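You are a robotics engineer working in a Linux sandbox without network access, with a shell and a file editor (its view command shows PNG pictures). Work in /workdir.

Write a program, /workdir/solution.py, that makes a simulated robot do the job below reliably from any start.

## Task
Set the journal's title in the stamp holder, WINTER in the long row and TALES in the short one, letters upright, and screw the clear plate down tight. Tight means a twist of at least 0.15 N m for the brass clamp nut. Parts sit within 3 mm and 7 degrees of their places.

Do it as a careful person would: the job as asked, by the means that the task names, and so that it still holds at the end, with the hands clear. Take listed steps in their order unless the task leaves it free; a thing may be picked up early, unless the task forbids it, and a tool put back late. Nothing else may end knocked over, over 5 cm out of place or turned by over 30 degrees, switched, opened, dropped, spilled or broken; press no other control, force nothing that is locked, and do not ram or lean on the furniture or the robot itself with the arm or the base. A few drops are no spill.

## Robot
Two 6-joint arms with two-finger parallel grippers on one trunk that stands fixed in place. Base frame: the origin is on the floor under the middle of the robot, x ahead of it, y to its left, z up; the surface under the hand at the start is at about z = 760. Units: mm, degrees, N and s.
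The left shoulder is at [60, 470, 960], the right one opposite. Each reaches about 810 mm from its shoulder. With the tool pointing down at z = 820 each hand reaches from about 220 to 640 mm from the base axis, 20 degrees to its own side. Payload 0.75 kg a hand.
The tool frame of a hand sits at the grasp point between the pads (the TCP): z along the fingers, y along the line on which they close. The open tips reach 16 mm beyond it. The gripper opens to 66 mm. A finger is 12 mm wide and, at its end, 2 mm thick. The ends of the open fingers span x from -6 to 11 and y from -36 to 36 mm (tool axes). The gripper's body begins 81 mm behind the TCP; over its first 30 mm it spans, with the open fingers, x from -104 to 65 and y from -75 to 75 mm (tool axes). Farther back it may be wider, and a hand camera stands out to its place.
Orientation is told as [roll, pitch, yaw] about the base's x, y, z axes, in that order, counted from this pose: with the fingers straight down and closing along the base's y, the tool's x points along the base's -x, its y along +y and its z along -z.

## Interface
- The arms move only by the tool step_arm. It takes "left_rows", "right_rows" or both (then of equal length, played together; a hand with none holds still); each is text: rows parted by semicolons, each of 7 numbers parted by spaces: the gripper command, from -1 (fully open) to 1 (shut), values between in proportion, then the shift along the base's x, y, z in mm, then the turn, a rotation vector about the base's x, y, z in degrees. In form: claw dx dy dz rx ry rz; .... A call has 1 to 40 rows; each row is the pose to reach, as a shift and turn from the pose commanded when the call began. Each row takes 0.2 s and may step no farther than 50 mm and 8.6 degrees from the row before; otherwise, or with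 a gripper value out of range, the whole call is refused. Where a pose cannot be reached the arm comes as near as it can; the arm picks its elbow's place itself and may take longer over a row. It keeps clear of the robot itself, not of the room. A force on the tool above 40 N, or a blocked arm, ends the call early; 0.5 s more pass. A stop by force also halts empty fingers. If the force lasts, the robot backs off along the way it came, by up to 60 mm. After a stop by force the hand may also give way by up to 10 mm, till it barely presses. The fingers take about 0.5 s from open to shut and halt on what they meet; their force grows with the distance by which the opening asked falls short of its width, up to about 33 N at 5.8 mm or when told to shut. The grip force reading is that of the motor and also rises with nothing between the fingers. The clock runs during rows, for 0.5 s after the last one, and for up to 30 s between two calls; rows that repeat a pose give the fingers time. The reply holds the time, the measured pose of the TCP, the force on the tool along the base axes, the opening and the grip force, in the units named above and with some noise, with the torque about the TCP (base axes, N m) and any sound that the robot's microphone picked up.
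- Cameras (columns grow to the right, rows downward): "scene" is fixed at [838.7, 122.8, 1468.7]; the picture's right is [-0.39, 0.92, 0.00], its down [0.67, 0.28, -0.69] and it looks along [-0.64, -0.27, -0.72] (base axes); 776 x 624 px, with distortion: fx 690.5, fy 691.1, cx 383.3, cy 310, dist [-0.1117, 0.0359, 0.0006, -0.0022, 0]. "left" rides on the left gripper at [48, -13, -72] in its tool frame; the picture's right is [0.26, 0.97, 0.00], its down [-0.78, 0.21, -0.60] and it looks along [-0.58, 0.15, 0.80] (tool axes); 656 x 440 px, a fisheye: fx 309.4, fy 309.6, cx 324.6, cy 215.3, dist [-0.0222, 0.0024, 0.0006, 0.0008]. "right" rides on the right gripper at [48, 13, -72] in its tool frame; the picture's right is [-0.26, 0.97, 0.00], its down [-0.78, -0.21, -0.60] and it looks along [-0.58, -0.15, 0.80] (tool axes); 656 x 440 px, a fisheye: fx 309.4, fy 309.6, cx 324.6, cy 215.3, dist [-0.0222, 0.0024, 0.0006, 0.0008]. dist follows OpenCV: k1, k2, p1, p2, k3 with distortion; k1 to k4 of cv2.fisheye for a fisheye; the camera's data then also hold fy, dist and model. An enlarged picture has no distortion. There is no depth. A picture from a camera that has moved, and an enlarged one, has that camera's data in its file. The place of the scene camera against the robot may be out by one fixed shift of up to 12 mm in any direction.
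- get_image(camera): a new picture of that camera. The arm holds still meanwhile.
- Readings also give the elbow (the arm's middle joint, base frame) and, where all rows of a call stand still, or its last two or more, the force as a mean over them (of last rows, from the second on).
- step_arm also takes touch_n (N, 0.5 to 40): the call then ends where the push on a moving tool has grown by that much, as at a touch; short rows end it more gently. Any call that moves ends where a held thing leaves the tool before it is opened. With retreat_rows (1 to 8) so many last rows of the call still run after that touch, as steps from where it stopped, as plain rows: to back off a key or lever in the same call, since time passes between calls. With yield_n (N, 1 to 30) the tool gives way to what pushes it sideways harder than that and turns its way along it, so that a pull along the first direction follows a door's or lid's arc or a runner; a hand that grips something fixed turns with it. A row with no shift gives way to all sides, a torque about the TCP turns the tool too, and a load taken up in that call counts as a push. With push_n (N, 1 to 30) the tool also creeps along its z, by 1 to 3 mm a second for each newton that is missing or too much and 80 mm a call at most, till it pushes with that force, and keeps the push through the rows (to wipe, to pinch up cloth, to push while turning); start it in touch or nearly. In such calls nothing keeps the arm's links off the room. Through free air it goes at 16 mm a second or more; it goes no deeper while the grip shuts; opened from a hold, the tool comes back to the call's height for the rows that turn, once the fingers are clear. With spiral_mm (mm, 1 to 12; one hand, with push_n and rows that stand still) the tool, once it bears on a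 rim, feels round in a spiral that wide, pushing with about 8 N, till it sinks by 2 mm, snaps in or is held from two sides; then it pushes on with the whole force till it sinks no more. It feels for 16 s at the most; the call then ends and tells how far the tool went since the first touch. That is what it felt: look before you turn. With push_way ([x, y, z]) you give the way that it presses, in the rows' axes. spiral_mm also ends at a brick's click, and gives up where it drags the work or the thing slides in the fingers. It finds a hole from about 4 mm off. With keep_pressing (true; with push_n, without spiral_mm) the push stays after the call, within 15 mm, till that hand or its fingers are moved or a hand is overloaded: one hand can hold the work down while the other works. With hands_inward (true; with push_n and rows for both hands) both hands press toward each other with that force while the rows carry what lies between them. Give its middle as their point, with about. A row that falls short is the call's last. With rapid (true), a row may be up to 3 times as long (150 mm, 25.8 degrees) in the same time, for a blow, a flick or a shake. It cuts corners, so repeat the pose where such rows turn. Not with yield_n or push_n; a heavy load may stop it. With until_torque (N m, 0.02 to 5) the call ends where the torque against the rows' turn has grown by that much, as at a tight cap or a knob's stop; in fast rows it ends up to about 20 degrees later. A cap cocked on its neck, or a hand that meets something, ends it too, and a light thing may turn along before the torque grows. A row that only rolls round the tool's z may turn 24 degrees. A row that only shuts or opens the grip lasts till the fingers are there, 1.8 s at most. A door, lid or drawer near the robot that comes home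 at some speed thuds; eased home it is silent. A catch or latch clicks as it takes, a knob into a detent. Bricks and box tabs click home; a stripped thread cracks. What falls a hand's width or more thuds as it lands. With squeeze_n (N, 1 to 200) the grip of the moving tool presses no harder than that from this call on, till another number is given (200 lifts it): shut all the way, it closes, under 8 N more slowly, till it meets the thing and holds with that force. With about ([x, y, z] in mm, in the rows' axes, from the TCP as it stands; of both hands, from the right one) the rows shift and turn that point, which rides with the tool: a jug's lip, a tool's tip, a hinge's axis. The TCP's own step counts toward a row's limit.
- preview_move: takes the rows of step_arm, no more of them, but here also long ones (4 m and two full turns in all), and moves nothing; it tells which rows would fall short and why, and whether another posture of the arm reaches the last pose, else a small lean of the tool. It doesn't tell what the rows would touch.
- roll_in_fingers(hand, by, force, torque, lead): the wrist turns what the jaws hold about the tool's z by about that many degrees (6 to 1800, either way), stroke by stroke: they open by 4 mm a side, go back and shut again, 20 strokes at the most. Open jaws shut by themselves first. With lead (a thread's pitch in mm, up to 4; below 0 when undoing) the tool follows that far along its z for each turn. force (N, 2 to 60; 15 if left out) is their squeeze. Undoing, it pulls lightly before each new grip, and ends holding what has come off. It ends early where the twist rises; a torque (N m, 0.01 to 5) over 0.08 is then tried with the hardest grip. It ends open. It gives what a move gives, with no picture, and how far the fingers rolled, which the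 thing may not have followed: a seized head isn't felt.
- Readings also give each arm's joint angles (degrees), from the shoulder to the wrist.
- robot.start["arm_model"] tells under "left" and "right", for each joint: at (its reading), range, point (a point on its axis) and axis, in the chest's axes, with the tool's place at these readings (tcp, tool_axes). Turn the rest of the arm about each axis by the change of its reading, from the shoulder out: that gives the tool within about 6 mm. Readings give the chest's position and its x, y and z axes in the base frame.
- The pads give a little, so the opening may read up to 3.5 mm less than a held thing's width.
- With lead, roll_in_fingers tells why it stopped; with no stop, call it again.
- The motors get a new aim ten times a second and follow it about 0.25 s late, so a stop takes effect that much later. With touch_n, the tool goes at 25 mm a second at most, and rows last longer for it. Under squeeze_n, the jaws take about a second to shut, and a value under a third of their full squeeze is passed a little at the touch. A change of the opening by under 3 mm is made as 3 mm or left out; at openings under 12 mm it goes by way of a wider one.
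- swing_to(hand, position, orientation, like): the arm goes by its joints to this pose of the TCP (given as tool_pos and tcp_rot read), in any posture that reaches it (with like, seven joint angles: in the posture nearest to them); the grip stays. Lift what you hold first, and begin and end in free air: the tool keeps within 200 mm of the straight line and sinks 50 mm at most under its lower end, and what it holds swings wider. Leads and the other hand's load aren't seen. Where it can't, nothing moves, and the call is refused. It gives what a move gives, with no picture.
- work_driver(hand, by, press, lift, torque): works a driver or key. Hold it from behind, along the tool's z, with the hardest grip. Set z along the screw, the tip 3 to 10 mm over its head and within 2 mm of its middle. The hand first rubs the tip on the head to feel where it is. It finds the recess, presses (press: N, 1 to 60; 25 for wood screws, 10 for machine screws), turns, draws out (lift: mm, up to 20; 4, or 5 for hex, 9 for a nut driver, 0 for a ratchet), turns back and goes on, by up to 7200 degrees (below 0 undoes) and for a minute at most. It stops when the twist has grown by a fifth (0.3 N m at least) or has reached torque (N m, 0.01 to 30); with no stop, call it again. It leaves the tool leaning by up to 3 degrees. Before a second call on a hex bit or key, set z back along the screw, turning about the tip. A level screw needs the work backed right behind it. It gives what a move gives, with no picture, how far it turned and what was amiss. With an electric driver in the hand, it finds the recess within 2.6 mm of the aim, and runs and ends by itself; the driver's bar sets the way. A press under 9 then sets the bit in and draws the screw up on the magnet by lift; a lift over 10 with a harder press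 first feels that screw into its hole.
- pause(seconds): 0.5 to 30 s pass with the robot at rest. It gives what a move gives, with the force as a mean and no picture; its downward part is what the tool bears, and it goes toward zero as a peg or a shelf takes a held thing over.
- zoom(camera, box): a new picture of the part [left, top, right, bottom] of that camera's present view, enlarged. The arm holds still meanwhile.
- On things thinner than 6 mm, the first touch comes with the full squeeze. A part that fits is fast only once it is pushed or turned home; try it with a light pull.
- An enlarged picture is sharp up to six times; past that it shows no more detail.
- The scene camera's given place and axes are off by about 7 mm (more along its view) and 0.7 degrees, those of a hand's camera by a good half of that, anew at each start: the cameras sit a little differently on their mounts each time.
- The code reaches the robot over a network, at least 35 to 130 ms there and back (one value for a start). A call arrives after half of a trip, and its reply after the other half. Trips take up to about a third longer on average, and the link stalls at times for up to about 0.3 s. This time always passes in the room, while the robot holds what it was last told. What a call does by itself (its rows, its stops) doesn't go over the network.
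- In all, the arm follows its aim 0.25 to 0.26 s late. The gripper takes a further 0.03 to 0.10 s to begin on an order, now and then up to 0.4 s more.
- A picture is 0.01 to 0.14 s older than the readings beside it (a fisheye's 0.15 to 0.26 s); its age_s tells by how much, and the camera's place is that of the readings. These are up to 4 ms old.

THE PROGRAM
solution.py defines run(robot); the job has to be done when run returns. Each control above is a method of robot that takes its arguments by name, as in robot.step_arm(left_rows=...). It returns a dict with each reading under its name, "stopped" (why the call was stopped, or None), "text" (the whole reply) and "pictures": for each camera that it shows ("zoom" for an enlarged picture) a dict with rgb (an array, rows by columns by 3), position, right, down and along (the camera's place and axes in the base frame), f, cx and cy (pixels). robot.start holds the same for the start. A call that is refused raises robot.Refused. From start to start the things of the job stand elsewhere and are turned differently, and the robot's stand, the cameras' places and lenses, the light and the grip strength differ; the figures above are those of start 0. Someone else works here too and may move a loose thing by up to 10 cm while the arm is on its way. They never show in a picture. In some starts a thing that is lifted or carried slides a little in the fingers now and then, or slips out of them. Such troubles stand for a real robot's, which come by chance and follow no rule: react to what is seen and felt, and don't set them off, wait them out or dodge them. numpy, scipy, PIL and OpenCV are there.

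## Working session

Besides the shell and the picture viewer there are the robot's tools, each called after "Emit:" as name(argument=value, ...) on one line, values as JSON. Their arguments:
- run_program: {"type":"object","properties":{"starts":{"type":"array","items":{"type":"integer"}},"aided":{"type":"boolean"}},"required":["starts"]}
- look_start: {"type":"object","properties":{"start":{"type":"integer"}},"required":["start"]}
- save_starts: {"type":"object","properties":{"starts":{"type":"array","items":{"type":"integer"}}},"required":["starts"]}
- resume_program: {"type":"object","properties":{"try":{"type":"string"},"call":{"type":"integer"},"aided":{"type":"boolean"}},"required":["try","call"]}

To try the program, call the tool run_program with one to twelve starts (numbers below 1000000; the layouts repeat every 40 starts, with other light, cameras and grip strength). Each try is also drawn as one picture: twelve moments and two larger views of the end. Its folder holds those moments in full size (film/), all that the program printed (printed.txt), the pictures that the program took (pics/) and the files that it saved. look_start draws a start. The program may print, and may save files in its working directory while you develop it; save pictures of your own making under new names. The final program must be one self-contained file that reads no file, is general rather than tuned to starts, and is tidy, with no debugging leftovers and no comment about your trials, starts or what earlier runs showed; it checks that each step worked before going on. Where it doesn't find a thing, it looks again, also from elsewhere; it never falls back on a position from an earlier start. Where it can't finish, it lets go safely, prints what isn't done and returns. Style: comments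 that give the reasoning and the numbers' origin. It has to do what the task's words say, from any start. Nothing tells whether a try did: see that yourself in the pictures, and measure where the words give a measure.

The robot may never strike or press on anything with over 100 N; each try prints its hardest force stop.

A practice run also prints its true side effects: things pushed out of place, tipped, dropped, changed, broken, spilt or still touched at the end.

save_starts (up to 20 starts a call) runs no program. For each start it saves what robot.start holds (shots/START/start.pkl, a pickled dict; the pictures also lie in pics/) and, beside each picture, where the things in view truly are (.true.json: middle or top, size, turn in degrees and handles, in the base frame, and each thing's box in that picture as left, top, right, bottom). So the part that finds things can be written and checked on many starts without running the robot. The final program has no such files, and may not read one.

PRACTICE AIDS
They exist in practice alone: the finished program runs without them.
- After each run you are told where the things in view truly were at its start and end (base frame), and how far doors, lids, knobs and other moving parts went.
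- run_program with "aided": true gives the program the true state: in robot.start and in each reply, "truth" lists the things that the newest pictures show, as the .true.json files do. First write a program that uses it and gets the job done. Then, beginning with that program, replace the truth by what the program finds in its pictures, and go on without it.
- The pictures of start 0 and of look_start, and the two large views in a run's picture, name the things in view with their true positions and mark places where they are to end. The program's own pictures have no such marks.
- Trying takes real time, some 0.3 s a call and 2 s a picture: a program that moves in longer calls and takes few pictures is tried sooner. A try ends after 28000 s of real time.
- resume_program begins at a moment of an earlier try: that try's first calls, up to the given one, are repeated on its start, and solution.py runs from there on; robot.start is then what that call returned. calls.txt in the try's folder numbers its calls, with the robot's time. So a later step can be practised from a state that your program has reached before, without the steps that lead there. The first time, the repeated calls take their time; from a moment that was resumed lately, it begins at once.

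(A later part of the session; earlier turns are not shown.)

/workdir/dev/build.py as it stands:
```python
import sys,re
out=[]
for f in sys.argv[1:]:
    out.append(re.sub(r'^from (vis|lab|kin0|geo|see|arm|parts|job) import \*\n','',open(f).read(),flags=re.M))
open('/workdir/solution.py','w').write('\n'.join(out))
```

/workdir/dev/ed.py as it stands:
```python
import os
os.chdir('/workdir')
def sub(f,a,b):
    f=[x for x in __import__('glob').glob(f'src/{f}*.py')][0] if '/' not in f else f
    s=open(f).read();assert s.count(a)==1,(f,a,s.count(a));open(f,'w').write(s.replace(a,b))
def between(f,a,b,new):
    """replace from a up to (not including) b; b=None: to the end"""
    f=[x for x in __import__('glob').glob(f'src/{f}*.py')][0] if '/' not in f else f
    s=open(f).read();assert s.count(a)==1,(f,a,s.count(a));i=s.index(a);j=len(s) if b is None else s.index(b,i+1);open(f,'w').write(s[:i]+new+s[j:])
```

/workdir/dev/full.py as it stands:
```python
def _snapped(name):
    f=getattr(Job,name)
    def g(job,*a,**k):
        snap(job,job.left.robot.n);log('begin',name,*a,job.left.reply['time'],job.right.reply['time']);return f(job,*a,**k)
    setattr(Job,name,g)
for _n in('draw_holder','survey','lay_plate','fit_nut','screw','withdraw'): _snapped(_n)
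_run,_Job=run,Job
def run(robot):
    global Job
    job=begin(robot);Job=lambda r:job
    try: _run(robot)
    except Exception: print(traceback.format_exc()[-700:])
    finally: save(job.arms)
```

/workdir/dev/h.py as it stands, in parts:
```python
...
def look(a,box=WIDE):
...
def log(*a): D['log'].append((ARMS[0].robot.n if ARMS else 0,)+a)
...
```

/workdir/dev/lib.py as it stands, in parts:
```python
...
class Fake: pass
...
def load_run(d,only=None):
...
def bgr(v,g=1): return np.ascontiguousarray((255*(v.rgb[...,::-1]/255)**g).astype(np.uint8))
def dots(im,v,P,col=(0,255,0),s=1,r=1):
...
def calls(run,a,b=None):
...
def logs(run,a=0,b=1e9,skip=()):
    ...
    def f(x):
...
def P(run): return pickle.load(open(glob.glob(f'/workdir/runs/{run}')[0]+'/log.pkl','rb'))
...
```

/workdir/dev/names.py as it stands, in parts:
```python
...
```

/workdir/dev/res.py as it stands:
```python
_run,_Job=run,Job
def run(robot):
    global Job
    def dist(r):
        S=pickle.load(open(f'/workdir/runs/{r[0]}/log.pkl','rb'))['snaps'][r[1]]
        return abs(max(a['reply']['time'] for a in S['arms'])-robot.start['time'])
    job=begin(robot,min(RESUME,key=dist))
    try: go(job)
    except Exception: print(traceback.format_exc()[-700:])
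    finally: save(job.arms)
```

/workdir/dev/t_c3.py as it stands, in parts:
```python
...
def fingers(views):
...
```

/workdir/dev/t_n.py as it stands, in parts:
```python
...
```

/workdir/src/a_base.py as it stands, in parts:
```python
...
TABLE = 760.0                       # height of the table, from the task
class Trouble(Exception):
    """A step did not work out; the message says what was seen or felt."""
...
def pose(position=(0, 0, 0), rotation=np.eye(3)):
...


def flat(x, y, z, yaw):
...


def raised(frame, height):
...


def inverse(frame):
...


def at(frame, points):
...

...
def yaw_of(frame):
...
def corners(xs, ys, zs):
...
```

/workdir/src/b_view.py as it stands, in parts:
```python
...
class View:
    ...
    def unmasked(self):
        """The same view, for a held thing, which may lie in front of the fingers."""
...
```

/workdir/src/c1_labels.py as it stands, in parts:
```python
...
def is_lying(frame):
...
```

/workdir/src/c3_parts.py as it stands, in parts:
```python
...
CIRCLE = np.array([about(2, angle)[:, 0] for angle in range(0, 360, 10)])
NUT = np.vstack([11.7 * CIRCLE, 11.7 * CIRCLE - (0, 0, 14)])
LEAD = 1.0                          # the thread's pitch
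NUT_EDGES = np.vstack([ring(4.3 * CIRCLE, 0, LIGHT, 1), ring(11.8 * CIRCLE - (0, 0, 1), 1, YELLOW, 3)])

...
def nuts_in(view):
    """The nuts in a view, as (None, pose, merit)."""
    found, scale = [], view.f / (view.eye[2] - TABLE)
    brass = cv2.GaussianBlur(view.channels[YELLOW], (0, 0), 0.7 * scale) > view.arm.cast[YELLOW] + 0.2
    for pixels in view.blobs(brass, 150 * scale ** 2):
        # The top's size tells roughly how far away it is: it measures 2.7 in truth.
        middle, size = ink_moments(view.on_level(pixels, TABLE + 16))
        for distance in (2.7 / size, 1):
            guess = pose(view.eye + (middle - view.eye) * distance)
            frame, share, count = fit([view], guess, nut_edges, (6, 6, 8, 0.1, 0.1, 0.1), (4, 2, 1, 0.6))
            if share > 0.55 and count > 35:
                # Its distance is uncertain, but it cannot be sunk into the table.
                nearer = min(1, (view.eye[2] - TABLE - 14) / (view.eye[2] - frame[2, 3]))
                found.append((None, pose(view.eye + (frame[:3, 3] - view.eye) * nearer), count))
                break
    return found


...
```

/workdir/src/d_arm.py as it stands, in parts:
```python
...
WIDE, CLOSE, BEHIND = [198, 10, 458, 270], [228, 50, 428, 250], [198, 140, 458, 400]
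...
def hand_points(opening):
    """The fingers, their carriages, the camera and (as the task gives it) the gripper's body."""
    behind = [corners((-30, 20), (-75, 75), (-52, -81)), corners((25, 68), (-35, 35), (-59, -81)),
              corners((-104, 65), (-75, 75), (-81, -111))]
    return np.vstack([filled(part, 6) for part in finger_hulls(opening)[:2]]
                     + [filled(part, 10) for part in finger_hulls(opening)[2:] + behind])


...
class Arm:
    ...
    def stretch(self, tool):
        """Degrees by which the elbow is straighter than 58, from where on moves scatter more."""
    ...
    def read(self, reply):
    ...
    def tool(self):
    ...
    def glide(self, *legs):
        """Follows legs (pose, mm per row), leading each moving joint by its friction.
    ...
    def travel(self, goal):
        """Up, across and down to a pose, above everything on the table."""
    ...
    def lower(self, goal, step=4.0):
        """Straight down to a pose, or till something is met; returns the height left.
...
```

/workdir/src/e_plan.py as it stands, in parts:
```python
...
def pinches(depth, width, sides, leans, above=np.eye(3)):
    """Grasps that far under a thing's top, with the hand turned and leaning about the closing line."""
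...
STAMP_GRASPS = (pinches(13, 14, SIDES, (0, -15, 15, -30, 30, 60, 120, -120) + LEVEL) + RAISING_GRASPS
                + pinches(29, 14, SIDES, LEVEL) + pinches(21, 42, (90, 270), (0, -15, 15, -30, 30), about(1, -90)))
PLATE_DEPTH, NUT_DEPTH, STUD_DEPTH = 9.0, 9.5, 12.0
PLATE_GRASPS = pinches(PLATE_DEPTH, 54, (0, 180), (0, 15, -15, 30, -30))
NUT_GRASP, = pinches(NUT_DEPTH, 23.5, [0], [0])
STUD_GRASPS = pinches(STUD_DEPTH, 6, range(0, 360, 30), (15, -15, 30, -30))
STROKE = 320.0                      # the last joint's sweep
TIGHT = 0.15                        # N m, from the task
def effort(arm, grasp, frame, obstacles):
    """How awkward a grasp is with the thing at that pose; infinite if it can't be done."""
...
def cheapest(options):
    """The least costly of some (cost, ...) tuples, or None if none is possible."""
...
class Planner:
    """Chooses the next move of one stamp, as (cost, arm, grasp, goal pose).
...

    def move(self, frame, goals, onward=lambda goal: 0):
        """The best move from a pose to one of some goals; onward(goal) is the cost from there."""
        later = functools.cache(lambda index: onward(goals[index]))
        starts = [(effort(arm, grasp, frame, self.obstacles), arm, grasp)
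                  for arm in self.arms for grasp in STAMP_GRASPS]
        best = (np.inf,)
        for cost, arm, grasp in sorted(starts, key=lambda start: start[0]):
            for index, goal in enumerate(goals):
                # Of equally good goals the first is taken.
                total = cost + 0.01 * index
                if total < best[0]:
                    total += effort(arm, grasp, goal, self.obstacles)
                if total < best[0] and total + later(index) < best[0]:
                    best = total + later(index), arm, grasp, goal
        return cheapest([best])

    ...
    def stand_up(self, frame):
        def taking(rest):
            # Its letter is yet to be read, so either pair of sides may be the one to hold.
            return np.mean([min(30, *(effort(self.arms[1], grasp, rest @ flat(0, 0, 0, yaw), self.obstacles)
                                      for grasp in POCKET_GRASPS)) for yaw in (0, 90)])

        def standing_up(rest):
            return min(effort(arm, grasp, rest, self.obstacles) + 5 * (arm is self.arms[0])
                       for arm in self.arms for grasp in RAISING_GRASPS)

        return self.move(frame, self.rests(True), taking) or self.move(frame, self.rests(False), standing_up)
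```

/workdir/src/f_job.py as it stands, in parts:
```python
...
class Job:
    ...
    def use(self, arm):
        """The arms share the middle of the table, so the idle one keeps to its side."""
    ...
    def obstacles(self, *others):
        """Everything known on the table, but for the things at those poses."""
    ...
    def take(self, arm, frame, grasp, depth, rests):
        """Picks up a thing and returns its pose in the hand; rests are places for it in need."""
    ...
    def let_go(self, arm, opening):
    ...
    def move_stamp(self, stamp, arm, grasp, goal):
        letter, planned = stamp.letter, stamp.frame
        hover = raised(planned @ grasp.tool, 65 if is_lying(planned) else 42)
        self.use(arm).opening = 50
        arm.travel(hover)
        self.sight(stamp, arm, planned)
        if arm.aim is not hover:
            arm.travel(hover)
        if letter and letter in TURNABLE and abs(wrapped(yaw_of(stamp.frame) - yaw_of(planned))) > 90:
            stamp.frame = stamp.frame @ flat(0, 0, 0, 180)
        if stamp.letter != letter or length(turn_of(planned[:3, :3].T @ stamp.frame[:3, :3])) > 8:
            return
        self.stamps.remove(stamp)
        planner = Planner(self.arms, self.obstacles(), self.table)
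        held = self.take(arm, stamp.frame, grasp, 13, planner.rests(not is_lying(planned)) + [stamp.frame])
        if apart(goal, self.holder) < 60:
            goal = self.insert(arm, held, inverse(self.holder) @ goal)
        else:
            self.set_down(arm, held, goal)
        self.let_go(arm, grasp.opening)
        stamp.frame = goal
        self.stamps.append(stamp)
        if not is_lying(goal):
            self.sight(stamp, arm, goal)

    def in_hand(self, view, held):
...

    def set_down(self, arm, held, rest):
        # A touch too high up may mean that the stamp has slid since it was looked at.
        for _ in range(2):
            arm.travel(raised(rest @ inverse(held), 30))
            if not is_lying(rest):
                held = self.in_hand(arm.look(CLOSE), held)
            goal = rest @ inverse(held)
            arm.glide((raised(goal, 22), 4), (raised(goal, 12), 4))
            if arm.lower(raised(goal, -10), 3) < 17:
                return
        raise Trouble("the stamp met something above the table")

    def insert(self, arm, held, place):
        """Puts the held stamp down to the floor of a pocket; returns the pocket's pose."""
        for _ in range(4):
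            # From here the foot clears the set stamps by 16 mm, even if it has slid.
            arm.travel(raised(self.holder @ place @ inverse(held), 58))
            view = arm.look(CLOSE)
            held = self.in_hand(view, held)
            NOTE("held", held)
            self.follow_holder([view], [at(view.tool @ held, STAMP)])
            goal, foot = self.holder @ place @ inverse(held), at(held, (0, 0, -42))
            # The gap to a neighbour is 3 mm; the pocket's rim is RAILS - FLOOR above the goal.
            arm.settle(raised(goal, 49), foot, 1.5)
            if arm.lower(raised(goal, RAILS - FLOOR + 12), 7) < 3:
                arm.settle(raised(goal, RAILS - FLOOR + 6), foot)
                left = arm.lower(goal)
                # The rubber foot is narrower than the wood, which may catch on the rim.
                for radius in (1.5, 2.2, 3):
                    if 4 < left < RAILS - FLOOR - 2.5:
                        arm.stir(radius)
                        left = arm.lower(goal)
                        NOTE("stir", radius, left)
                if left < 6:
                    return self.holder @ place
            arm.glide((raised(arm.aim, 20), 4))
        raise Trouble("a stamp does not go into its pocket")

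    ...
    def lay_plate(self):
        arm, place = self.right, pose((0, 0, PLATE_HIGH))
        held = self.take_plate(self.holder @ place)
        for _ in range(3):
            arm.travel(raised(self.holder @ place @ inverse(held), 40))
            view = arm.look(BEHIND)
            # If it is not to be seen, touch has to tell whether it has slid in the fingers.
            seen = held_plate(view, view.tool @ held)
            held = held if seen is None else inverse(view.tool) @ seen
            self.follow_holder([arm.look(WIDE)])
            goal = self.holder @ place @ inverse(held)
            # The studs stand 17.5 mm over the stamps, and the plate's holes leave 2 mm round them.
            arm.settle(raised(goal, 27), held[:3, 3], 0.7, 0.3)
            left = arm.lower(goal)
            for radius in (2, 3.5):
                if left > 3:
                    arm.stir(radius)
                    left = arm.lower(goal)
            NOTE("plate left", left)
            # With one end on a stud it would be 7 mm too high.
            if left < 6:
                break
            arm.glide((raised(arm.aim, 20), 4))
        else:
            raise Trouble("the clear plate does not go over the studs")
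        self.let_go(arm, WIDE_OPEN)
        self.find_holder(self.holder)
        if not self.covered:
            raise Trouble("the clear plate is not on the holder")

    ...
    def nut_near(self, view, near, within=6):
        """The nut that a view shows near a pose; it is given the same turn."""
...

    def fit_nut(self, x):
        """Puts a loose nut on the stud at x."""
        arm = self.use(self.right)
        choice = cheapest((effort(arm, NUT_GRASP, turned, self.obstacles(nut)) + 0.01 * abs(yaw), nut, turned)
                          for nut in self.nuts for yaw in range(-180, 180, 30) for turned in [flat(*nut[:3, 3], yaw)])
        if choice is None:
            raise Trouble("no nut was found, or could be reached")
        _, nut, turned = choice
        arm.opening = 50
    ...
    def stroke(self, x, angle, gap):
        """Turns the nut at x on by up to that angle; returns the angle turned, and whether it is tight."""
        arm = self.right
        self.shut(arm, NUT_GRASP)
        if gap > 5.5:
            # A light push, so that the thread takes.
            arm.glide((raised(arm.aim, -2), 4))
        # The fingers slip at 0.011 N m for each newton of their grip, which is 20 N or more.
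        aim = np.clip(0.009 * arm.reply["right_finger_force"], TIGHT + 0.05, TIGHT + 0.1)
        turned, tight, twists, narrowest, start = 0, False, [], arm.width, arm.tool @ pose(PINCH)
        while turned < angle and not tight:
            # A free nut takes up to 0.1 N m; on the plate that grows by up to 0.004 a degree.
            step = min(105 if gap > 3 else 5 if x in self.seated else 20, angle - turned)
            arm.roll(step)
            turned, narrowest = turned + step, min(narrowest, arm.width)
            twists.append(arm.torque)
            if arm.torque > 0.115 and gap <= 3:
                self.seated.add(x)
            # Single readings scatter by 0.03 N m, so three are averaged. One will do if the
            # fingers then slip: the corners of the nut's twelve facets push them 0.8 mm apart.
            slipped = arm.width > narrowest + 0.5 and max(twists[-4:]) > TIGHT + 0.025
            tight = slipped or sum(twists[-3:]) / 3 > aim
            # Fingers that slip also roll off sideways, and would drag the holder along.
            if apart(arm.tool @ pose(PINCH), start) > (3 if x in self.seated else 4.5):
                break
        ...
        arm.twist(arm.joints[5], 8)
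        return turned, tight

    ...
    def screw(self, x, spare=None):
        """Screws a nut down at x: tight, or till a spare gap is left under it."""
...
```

```bash
cd /workdir/dev; python3 - <<'E'
from ed import *
sub('f_job','''        if gap > 5.5:
            # A light push, so that the thread takes.
            arm.glide((raised(arm.aim, -2), 4))
''','''        if gap > 4.5:
            # A light push, so that the thread takes. A stretched arm floats up by as much
            # as 7 mm while it circles, which would lift a loose nut off.
            arm.glide((raised(arm.aim, -3 - 0.4 * arm.stretch(arm.aim)), 4))
''')
sub('d_arm','''    """The fingers, their carriages, the camera and (as the task gives it) the gripper's body."""
    behind = [corners((-30, 20), (-75, 75), (-52, -81)), corners((25, 68), (-35, 35), (-59, -81)),
              corners((-104, 65), (-75, 75), (-81, -111))]
''','''    """The fingers, their carriages, the camera, the gripper's body as the task gives it,
    and a margin for what is wider farther back."""
    behind = [corners((-30, 20), (-75, 75), (-52, -81)), corners((25, 68), (-35, 35), (-59, -81)),
              corners((-104, 65), (-75, 75), (-81, -111)), corners((-124, -104), (-75, 75), (-104, -150))]
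''')
sub('e_plan','''    def move(self, frame, goals, onward=lambda goal: 0):''','''    def move(self, frame, goals, onward, grasps=STAMP_GRASPS):''')
sub('e_plan','''for arm in self.arms for grasp in STAMP_GRASPS]''','''for arm in self.arms for grasp in grasps]''')
sub('e_plan','''NUT_GRASP, = pinches(NUT_DEPTH, 23.5, [0], [0])
''','''NUT_GRASP, = pinches(NUT_DEPTH, 23.5, [0], [0])
FETCHING_GRASPS = pinches(FETCHING_DEPTH, 23.5, range(0, 360, 30), (0, 15, -15, 30))
''')
sub('e_plan','''PLATE_DEPTH, NUT_DEPTH, STUD_DEPTH = 9.0, 9.5, 12.0''','''PLATE_DEPTH, NUT_DEPTH, FETCHING_DEPTH, STUD_DEPTH = 9.0, 9.5, 8.0, 12.0''')
sub('e_plan','''        return self.move(frame, self.rests(True), taking) or self.move(frame, self.rests(False), standing_up)
''','''        return self.move(frame, self.rests(True), taking) or self.move(frame, self.rests(False), standing_up)

    def fetch_nut(self, frame):
        rests = [flat(*rest[:2, 3], TABLE + NUT_THICK, yaw_of(rest)) for rest in self.rests(True)]
        return self.move(frame, rests, lambda rest: effort(self.arms[1], NUT_GRASP, rest, self.obstacles),
                         FETCHING_GRASPS)
''')
sub('c3','''NUT = np.vstack([11.7 * CIRCLE, 11.7 * CIRCLE - (0, 0, 14)])
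LEAD = 1.0                          # the thread's pitch
''','''NUT_THICK, LEAD = 14.0, 1.0         # the nut's height, and the pitch of its thread
NUT = np.vstack([11.7 * CIRCLE, 11.7 * CIRCLE - (0, 0, NUT_THICK)])
''')
sub('c3','''(view.eye[2] - TABLE - 14)''','''(view.eye[2] - TABLE - NUT_THICK)''')
between('f_job','    def set_down(self, arm, held, rest):','    def insert(self','''    def set_down(self, arm, held, rest, labelled):
        """Puts the held thing on the table; a label on its top tells if it has slid in the fingers."""
        # A touch too high up may mean that it has slid since it was looked at.
        for _ in range(2):
            arm.travel(raised(rest @ inverse(held), 30))
            if labelled:
                # A hand that leans back sees the label too much aslant; touch has to do then.
                with contextlib.suppress(Trouble):
                    held = self.in_hand(arm.look(CLOSE), held)
            goal = rest @ inverse(held)
            arm.glide((raised(goal, 22), 4), (raised(goal, 12), 4))
            if arm.lower(raised(goal, -10), 3) < 17:
                return
        raise Trouble("the hand or its load met something above the table")

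''')
sub('f_job','self.set_down(arm, held, goal)','self.set_down(arm, held, goal, not is_lying(goal))')
between('f_job','    def fit_nut(self, x):','        for _ in range(3):\n            # A little inward','''    def take_nut(self, arm, nut, frame, grasp, depth):
        """Picks up a loose nut, taken as turned like that frame; returns its pose in the hand."""
        self.use(arm).opening = 50
        arm.travel(raised(frame @ grasp.tool, 36))
        frame = self.nut_near(arm.look(CLOSE), frame, 15)
        self.nuts = [other for other in self.nuts if other is not nut]
        return self.take(arm, frame, grasp, depth, [frame])

    def nearest_nut(self):
        """The loose nut that is easiest for the right hand upright, as (cost, nut, its pose turned to suit)."""
        return cheapest((effort(self.right, NUT_GRASP, turned, self.obstacles(nut)) + 0.01 * abs(yaw), nut, turned)
                        for nut in self.nuts for yaw in range(-180, 180, 30) for turned in [flat(*nut[:3, 3], yaw)])

    def fetch_nut(self):
        """Brings a nut that only the left hand or a leaning one can reach to a spot nearer by."""
        for nut in self.nuts:
            move = Planner(self.arms, self.obstacles(nut), self.table).fetch_nut(nut)
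            if move:
                _, arm, grasp, rest = move
                self.set_down(arm, self.take_nut(arm, nut, nut, grasp, FETCHING_DEPTH), rest, False)
                self.let_go(arm, grasp.opening)
                self.nuts.append(rest)
                return

    def fit_nut(self, x):
        """Puts a loose nut on the stud at x."""
        if self.nearest_nut() is None:
            self.fetch_nut()
        choice, arm = self.nearest_nut(), self.right
        if choice is None:
            raise Trouble("no nut was found, or could be reached")
        held = self.take_nut(arm, *choice[1:], NUT_GRASP, NUT_DEPTH)
''')
E
cat > t.py <<'E'
from lib import *
D=P('031_start153');print(list(D['snaps'])[-12:]);S=D['snaps'][1191];print([n[:3,3] for n in S['job']['nuts']])
D=P('031_start153');print([(l[0],l[2]) for l in D['log'] if l[1]=='begin'][-24:-12])
E
python3 t.py
cat > e2.py <<'E'
RESUME=[('031_start153',1022),('031_start153',1191)]
def go(job):
    for x in (-75.0,75.0,-75.0): job.screw(x)
E
python3 build.py ../src/*.py h.py e2.py res.py; python3 names.py
```

```text
[1197, 1274, 1292, 1296, 1299, 1379, 1399, 1403, 1406, 1486, 1505, 1508]
[array([476.85,  33.77, 774.  ])]
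[(857, 'fit_nut'), (1022, 'screw'), (1025, 'fit_nut'), (1089, 'withdraw'), (1093, 'survey'), (1170, 'screw'), (1191, 'screw'), (1194, 'fit_nut'), (1194, 'withdraw'), (1197, 'survey'), (1274, 'screw'), (1292, 'screw')]
unused {'TAG', 'PITCH', '_run', 'label_picture', '_Job'}
unused methods []
```

Emit:
resume_program(try="runs/031_start153", call=1191)

```text
start 153: the program ran to its end; ended at 2216 s after 8 calls; force stops 0; side effects: none; picture: runs/032_start153/film.png
truly, at the start (base frame, mm): letter a stamp middle [416.0, 203.0, 787.0], turned -90.0 degrees; letter e stamp middle [469.0, 132.0, 781.0], turned -101.0 degrees; letter e stamp middle [461.0, 105.0, 781.0], turned 92.0 degrees; letter i stamp middle [370.0, 203.0, 787.0], turned -90.0 degrees; letter l stamp middle [446.0, 211.0, 781.0], turned 71.0 degrees; letter n stamp middle [370.0, 135.0, 787.0], turned -90.0 degrees; letter r stamp middle [324.0, 203.0, 787.0], turned -90.0 degrees; letter s stamp middle [324.0, 169.0, 787.0], turned -90.0 degrees; letter t stamp middle [500.0, 114.0, 781.0], turned -40.0 degrees; letter t stamp middle [324.0, 101.0, 787.0], turned -90.0 degrees; letter w stamp middle [349.0, -19.0, 781.0], turned -24.0 degrees; clear clamp plate middle [393.0, -320.0, 779.0], turned -88.0 degrees; brass clamp nut middle [474.0, -328.0, 767.0], turned -157.0 degrees; brass clamp nut middle [309.0, -307.0, 775.0], turned -31.0 degrees; stamp holder middle [440.0, -90.0, 793.0], turned -90.0 degrees; letter p stamp middle [370.0, 67.0, 787.0], turned -90.0 degrees
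truly, at the end (base frame, mm): letter a stamp middle [408.0, -81.0, 789.0], turned -82.0 degrees; letter e stamp middle [413.0, -116.0, 789.0], turned -82.0 degrees; letter e stamp middle [449.0, -119.0, 789.0], turned -82.0 degrees; letter i stamp middle [443.0, -68.0, 789.0], turned -82.0 degrees; letter l stamp middle [410.0, -99.0, 789.0], turned -82.0 degrees; letter n stamp middle [445.0, -85.0, 789.0], turned -82.0 degrees; letter r stamp middle [452.0, -136.0, 789.0], turned -82.0 degrees; letter s stamp middle [415.0, -133.0, 789.0], turned -82.0 degrees; letter t stamp middle [405.0, -65.0, 789.0], turned -82.0 degrees; letter t stamp middle [447.0, -102.0, 789.0], turned -82.0 degrees; letter w stamp middle [440.0, -51.0, 789.0], turned -82.0 degrees; clear clamp plate middle [428.0, -95.0, 813.0], turned 98.0 degrees; brass clamp nut middle [477.0, 33.0, 767.0], turned -31.0 degrees; brass clamp nut middle [439.0, -171.0, 824.0], turned -52.0 degrees; letter h stamp middle [416.0, 68.0, 787.0], turned -90.0 degrees; letter p stamp middle [370.0, 68.0, 787.0], turned -90.0 degrees
truly, parts that move: journal cover turns from 0 (shut) to 192 (open) degrees: -0 at the start, -0 to -0 on the way, -0 at the end; front leaf of the bethlehem card turns from 0 (shut) to 180 (open) degrees: -0 at the start, -0 to -0 on the way, -0 at the end; front leaf of the gold-bordered star card turns from 0 (shut) to 180 (open) degrees: -0 at the start, -0 to -0 on the way, -0 at the end
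,75.0,-75.0): job.screw(x)
                                 ~~~~~~~~~^^^
  File "solution.py", line 1807, in screw
    self.fit_nut(x)
    ~~~~~~~~~~~~^^^
  File "solution.py", line 1722, in fit_nut
    self.fetch_nut()
    ~~~~~~~~~~~~~~^^
  File "solution.py", line 1714, in fetch_nut
    self.set_down(arm, self.take_nut(arm, nut, nut, grasp, FETCHING_DEPTH), rest, False)
                       ~~~~~~~~~~~~~^^^^^^^^^^^^^^^^^^^^^^^^^^^^^^^^^^^^^^
  File "solution.py", line 1699, in take_nut
    frame = self.nut_near(arm.look(CLOSE), frame, 15)
  File "solution.py", line 1685, in nut_near
    raise Trouble("a nut is not where it should be")
<run_path>.Trouble: a nut is not where it should be
```

```bash
cd /workdir/dev; cat > t.py <<'E'
from lib import *
calls('032_start153',1191,1200)
D,A,V=load_run('032_start153');v=V[-1].unmasked();print(v.arm.side,v.tool,[f[:3,3] for _,f,_ in nuts_in(v)])
im=bgr(v,.8);dots(im,v,at(pose((476.85,33.77,774)),NUT));cv2.imwrite('p.png',cv2.resize(im,(480,480)))
E
python3 t.py
```

```text
1192 step 2202.7 glide/travel/nut_on l [300.6 359.4 962.4] d[ 0.6 -2.5  2.4] rot0.4 w66.0 F[1.0, 0.0, 0.4] r [414.  -19.  880.3] d[-0.4  0.3  3. ] rot0.2 w49.8 F[4.8, 7.7, 0.6] 
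1194 zoom  nut_on/screw/go 
1195 step 2209.2 glide/travel/park r [ 300.7 -360.8  961.6] d[0.7 1.1 1.6] rot0.1 w49.8 F[-0.1, 0.2, -0.3] 
1196 step 2214.6 glide/travel/take_nut l [477.5  32.9 819.7] d[ 1.5 -0.8  1.2] rot0.2 w50.0 F[-6.4, 8.8, -1.0] 
1197 swin 2215.3 swing/renew_command/travel l [477.4  33.1 819.7] d[ 1.4 -0.6  1.2] rot0.2 w50.0 F[7.9, -8.1, -0.9] 
1199 zoom  take_nut/fetch_nut/fit_nut 
left [[ -0.97  -0.     0.26 477.26]
 [ -0.     1.    -0.    33.25]
 [ -0.26  -0.    -0.97 819.62]
 [  0.     0.     0.     1.  ]] []
```

View /workdir/dev/p.png

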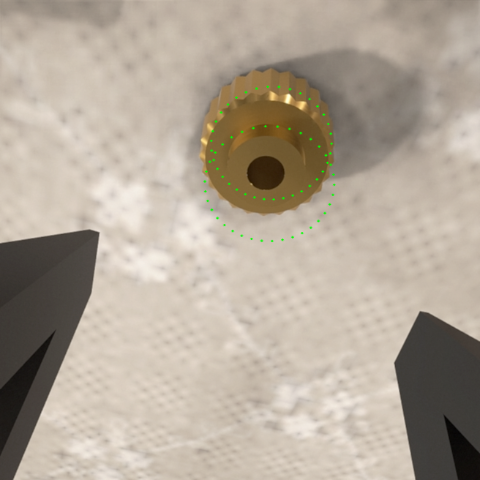

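```bash
cd /workdir/dev; cat > e2.py <<'E'
RESUME=[('031_start153',1022),('031_start153',1191)]
FETCHING_GRASPS[:]=pinches(FETCHING_DEPTH, 23.5, range(0, 360, 30), (30,))
def go(job):
    job.fetch_nut();log('fetched',job.nuts[-1])
    for x in (-75.0,75.0,-75.0): job.screw(x)
E
python3 build.py ../src/*.py h.py e2.py res.py; python3 names.py
```

```text
unused {'_Job', 'PITCH', 'label_picture', 'TAG', '_run'}
unused methods []
```

Emit:
resume_program(try="runs/031_start153", call=1022)

```text
start 153: the program ran to its end; ended at 2428 s after 329 calls; force stops 0; side effects: none; picture: runs/033_start153/film.png
truly, at the start (base frame, mm): letter a stamp middle [416.0, 203.0, 787.0], turned -90.0 degrees; letter e stamp middle [469.0, 132.0, 781.0], turned -101.0 degrees; letter e stamp middle [461.0, 105.0, 781.0], turned 92.0 degrees; letter i stamp middle [370.0, 203.0, 787.0], turned -90.0 degrees; letter l stamp middle [446.0, 211.0, 781.0], turned 71.0 degrees; letter n stamp middle [370.0, 135.0, 787.0], turned -90.0 degrees; letter r stamp middle [324.0, 203.0, 787.0], turned -90.0 degrees; letter s stamp middle [324.0, 169.0, 787.0], turned -90.0 degrees; letter t stamp middle [500.0, 114.0, 781.0], turned -40.0 degrees; letter t stamp middle [324.0, 101.0, 787.0], turned -90.0 degrees; letter w stamp middle [349.0, -19.0, 781.0], turned -24.0 degrees; clear clamp plate middle [393.0, -320.0, 779.0], turned -88.0 degrees; brass clamp nut middle [474.0, -328.0, 767.0], turned -157.0 degrees; brass clamp nut middle [309.0, -307.0, 775.0], turned -31.0 degrees; stamp holder middle [440.0, -90.0, 793.0], turned -90.0 degrees; letter p stamp middle [370.0, 67.0, 787.0], turned -90.0 degrees
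truly, at the end (base frame, mm): letter a stamp middle [408.0, -79.0, 789.0], turned -82.0 degrees; letter e stamp middle [413.0, -113.0, 789.0], turned -82.0 degrees; letter e stamp middle [450.0, -117.0, 789.0], turned -82.0 degrees; letter i stamp middle [443.0, -66.0, 789.0], turned -82.0 degrees; letter l stamp middle [410.0, -96.0, 789.0], turned -82.0 degrees; letter n stamp middle [445.0, -82.0, 789.0], turned -82.0 degrees; letter r stamp middle [452.0, -133.0, 789.0], turned -82.0 degrees; letter s stamp middle [415.0, -130.0, 789.0], turned -82.0 degrees; letter t stamp middle [406.0, -62.0, 789.0], turned -82.0 degrees; letter t stamp middle [447.0, -99.0, 789.0], turned -82.0 degrees; letter w stamp middle [440.0, -49.0, 789.0], turned -82.0 degrees; clear clamp plate middle [427.0, -93.0, 813.0], turned 98.0 degrees; brass clamp nut middle [418.0, -18.0, 822.0], turned 12.0 degrees; brass clamp nut middle [439.0, -168.0, 823.0], turned 5.0 degrees; letter h stamp middle [416.0, 68.0, 787.0], turned -90.0 degrees; letter p stamp middle [370.0, 68.0, 787.0], turned -90.0 degrees
truly, parts that move: journal cover turns from 0 (shut) to 192 (open) degrees: -0 at the start, -0 to -0 on the way, -0 at the end; front leaf of the bethlehem card turns from 0 (shut) to 180 (open) degrees: -0 at the start, -0 to -0 on the way, -0 at the end
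```

```bash
cd /workdir/dev; python3 t_n.py '033*'; cat > t.py <<'E'
from lib import *
logs('033_start153',1022,1110,skip=('stroke','holder'))
D,A,_=load_run('033_start153',lambda i,p:False);A=A['right'];o=''
for n,k,r,t,_,w,aim,cm in D['calls']:
    if k=='step_arm' and ('stroke' in w[:3]) and n<1125:
        A.read(r);o+=('\n' if w[1]=='shut' else '')+f' {A.tool[2,3]:.1f}({A.tool[2,3]-aim["right"][2,3]:+.0f})'
print(o)
E
python3 t.py
```

```text
033_start153 grip 32.8 1.5 0.8 0.1[205d 1mm T 21,21,28,30] 0.6[305d 1mm T 25,25,24,27] -0.6[30d 1mm T 5,21,42,40]
1026 nut 0.85 [ 0.78 -0.55  1.78]
1047 fetched [276. -96. 774.]/[0. 0. 0.]
1054 nut 0.82 [0.04 1.27 1.56]
1064 nut 0.86 [-0.18  0.53 -0.75]
1084 nut left 5.93
1090 nut 0.78 [-0.55  0.46  3.16]
1098 nut 0.81 [ 0.13  0.24 -0.41]
1102 gap 5.75

 840.3(-1) 840.3(+6) 839.9(+6) 839.5(+6) 839.1(+6) 839.1(+6) 839.1(+6)
 840.4(-0) 840.1(+7) 839.9(+7) 839.4(+7) 839.1(+7) 839.1(+7)
```

```bash
cd /workdir/dev
python3 build.py ../src/*.py h.py full.py; python3 names.py
```

```text
unused {'label_picture', 'PITCH', '_Job', 'TAG'}
unused methods []
```

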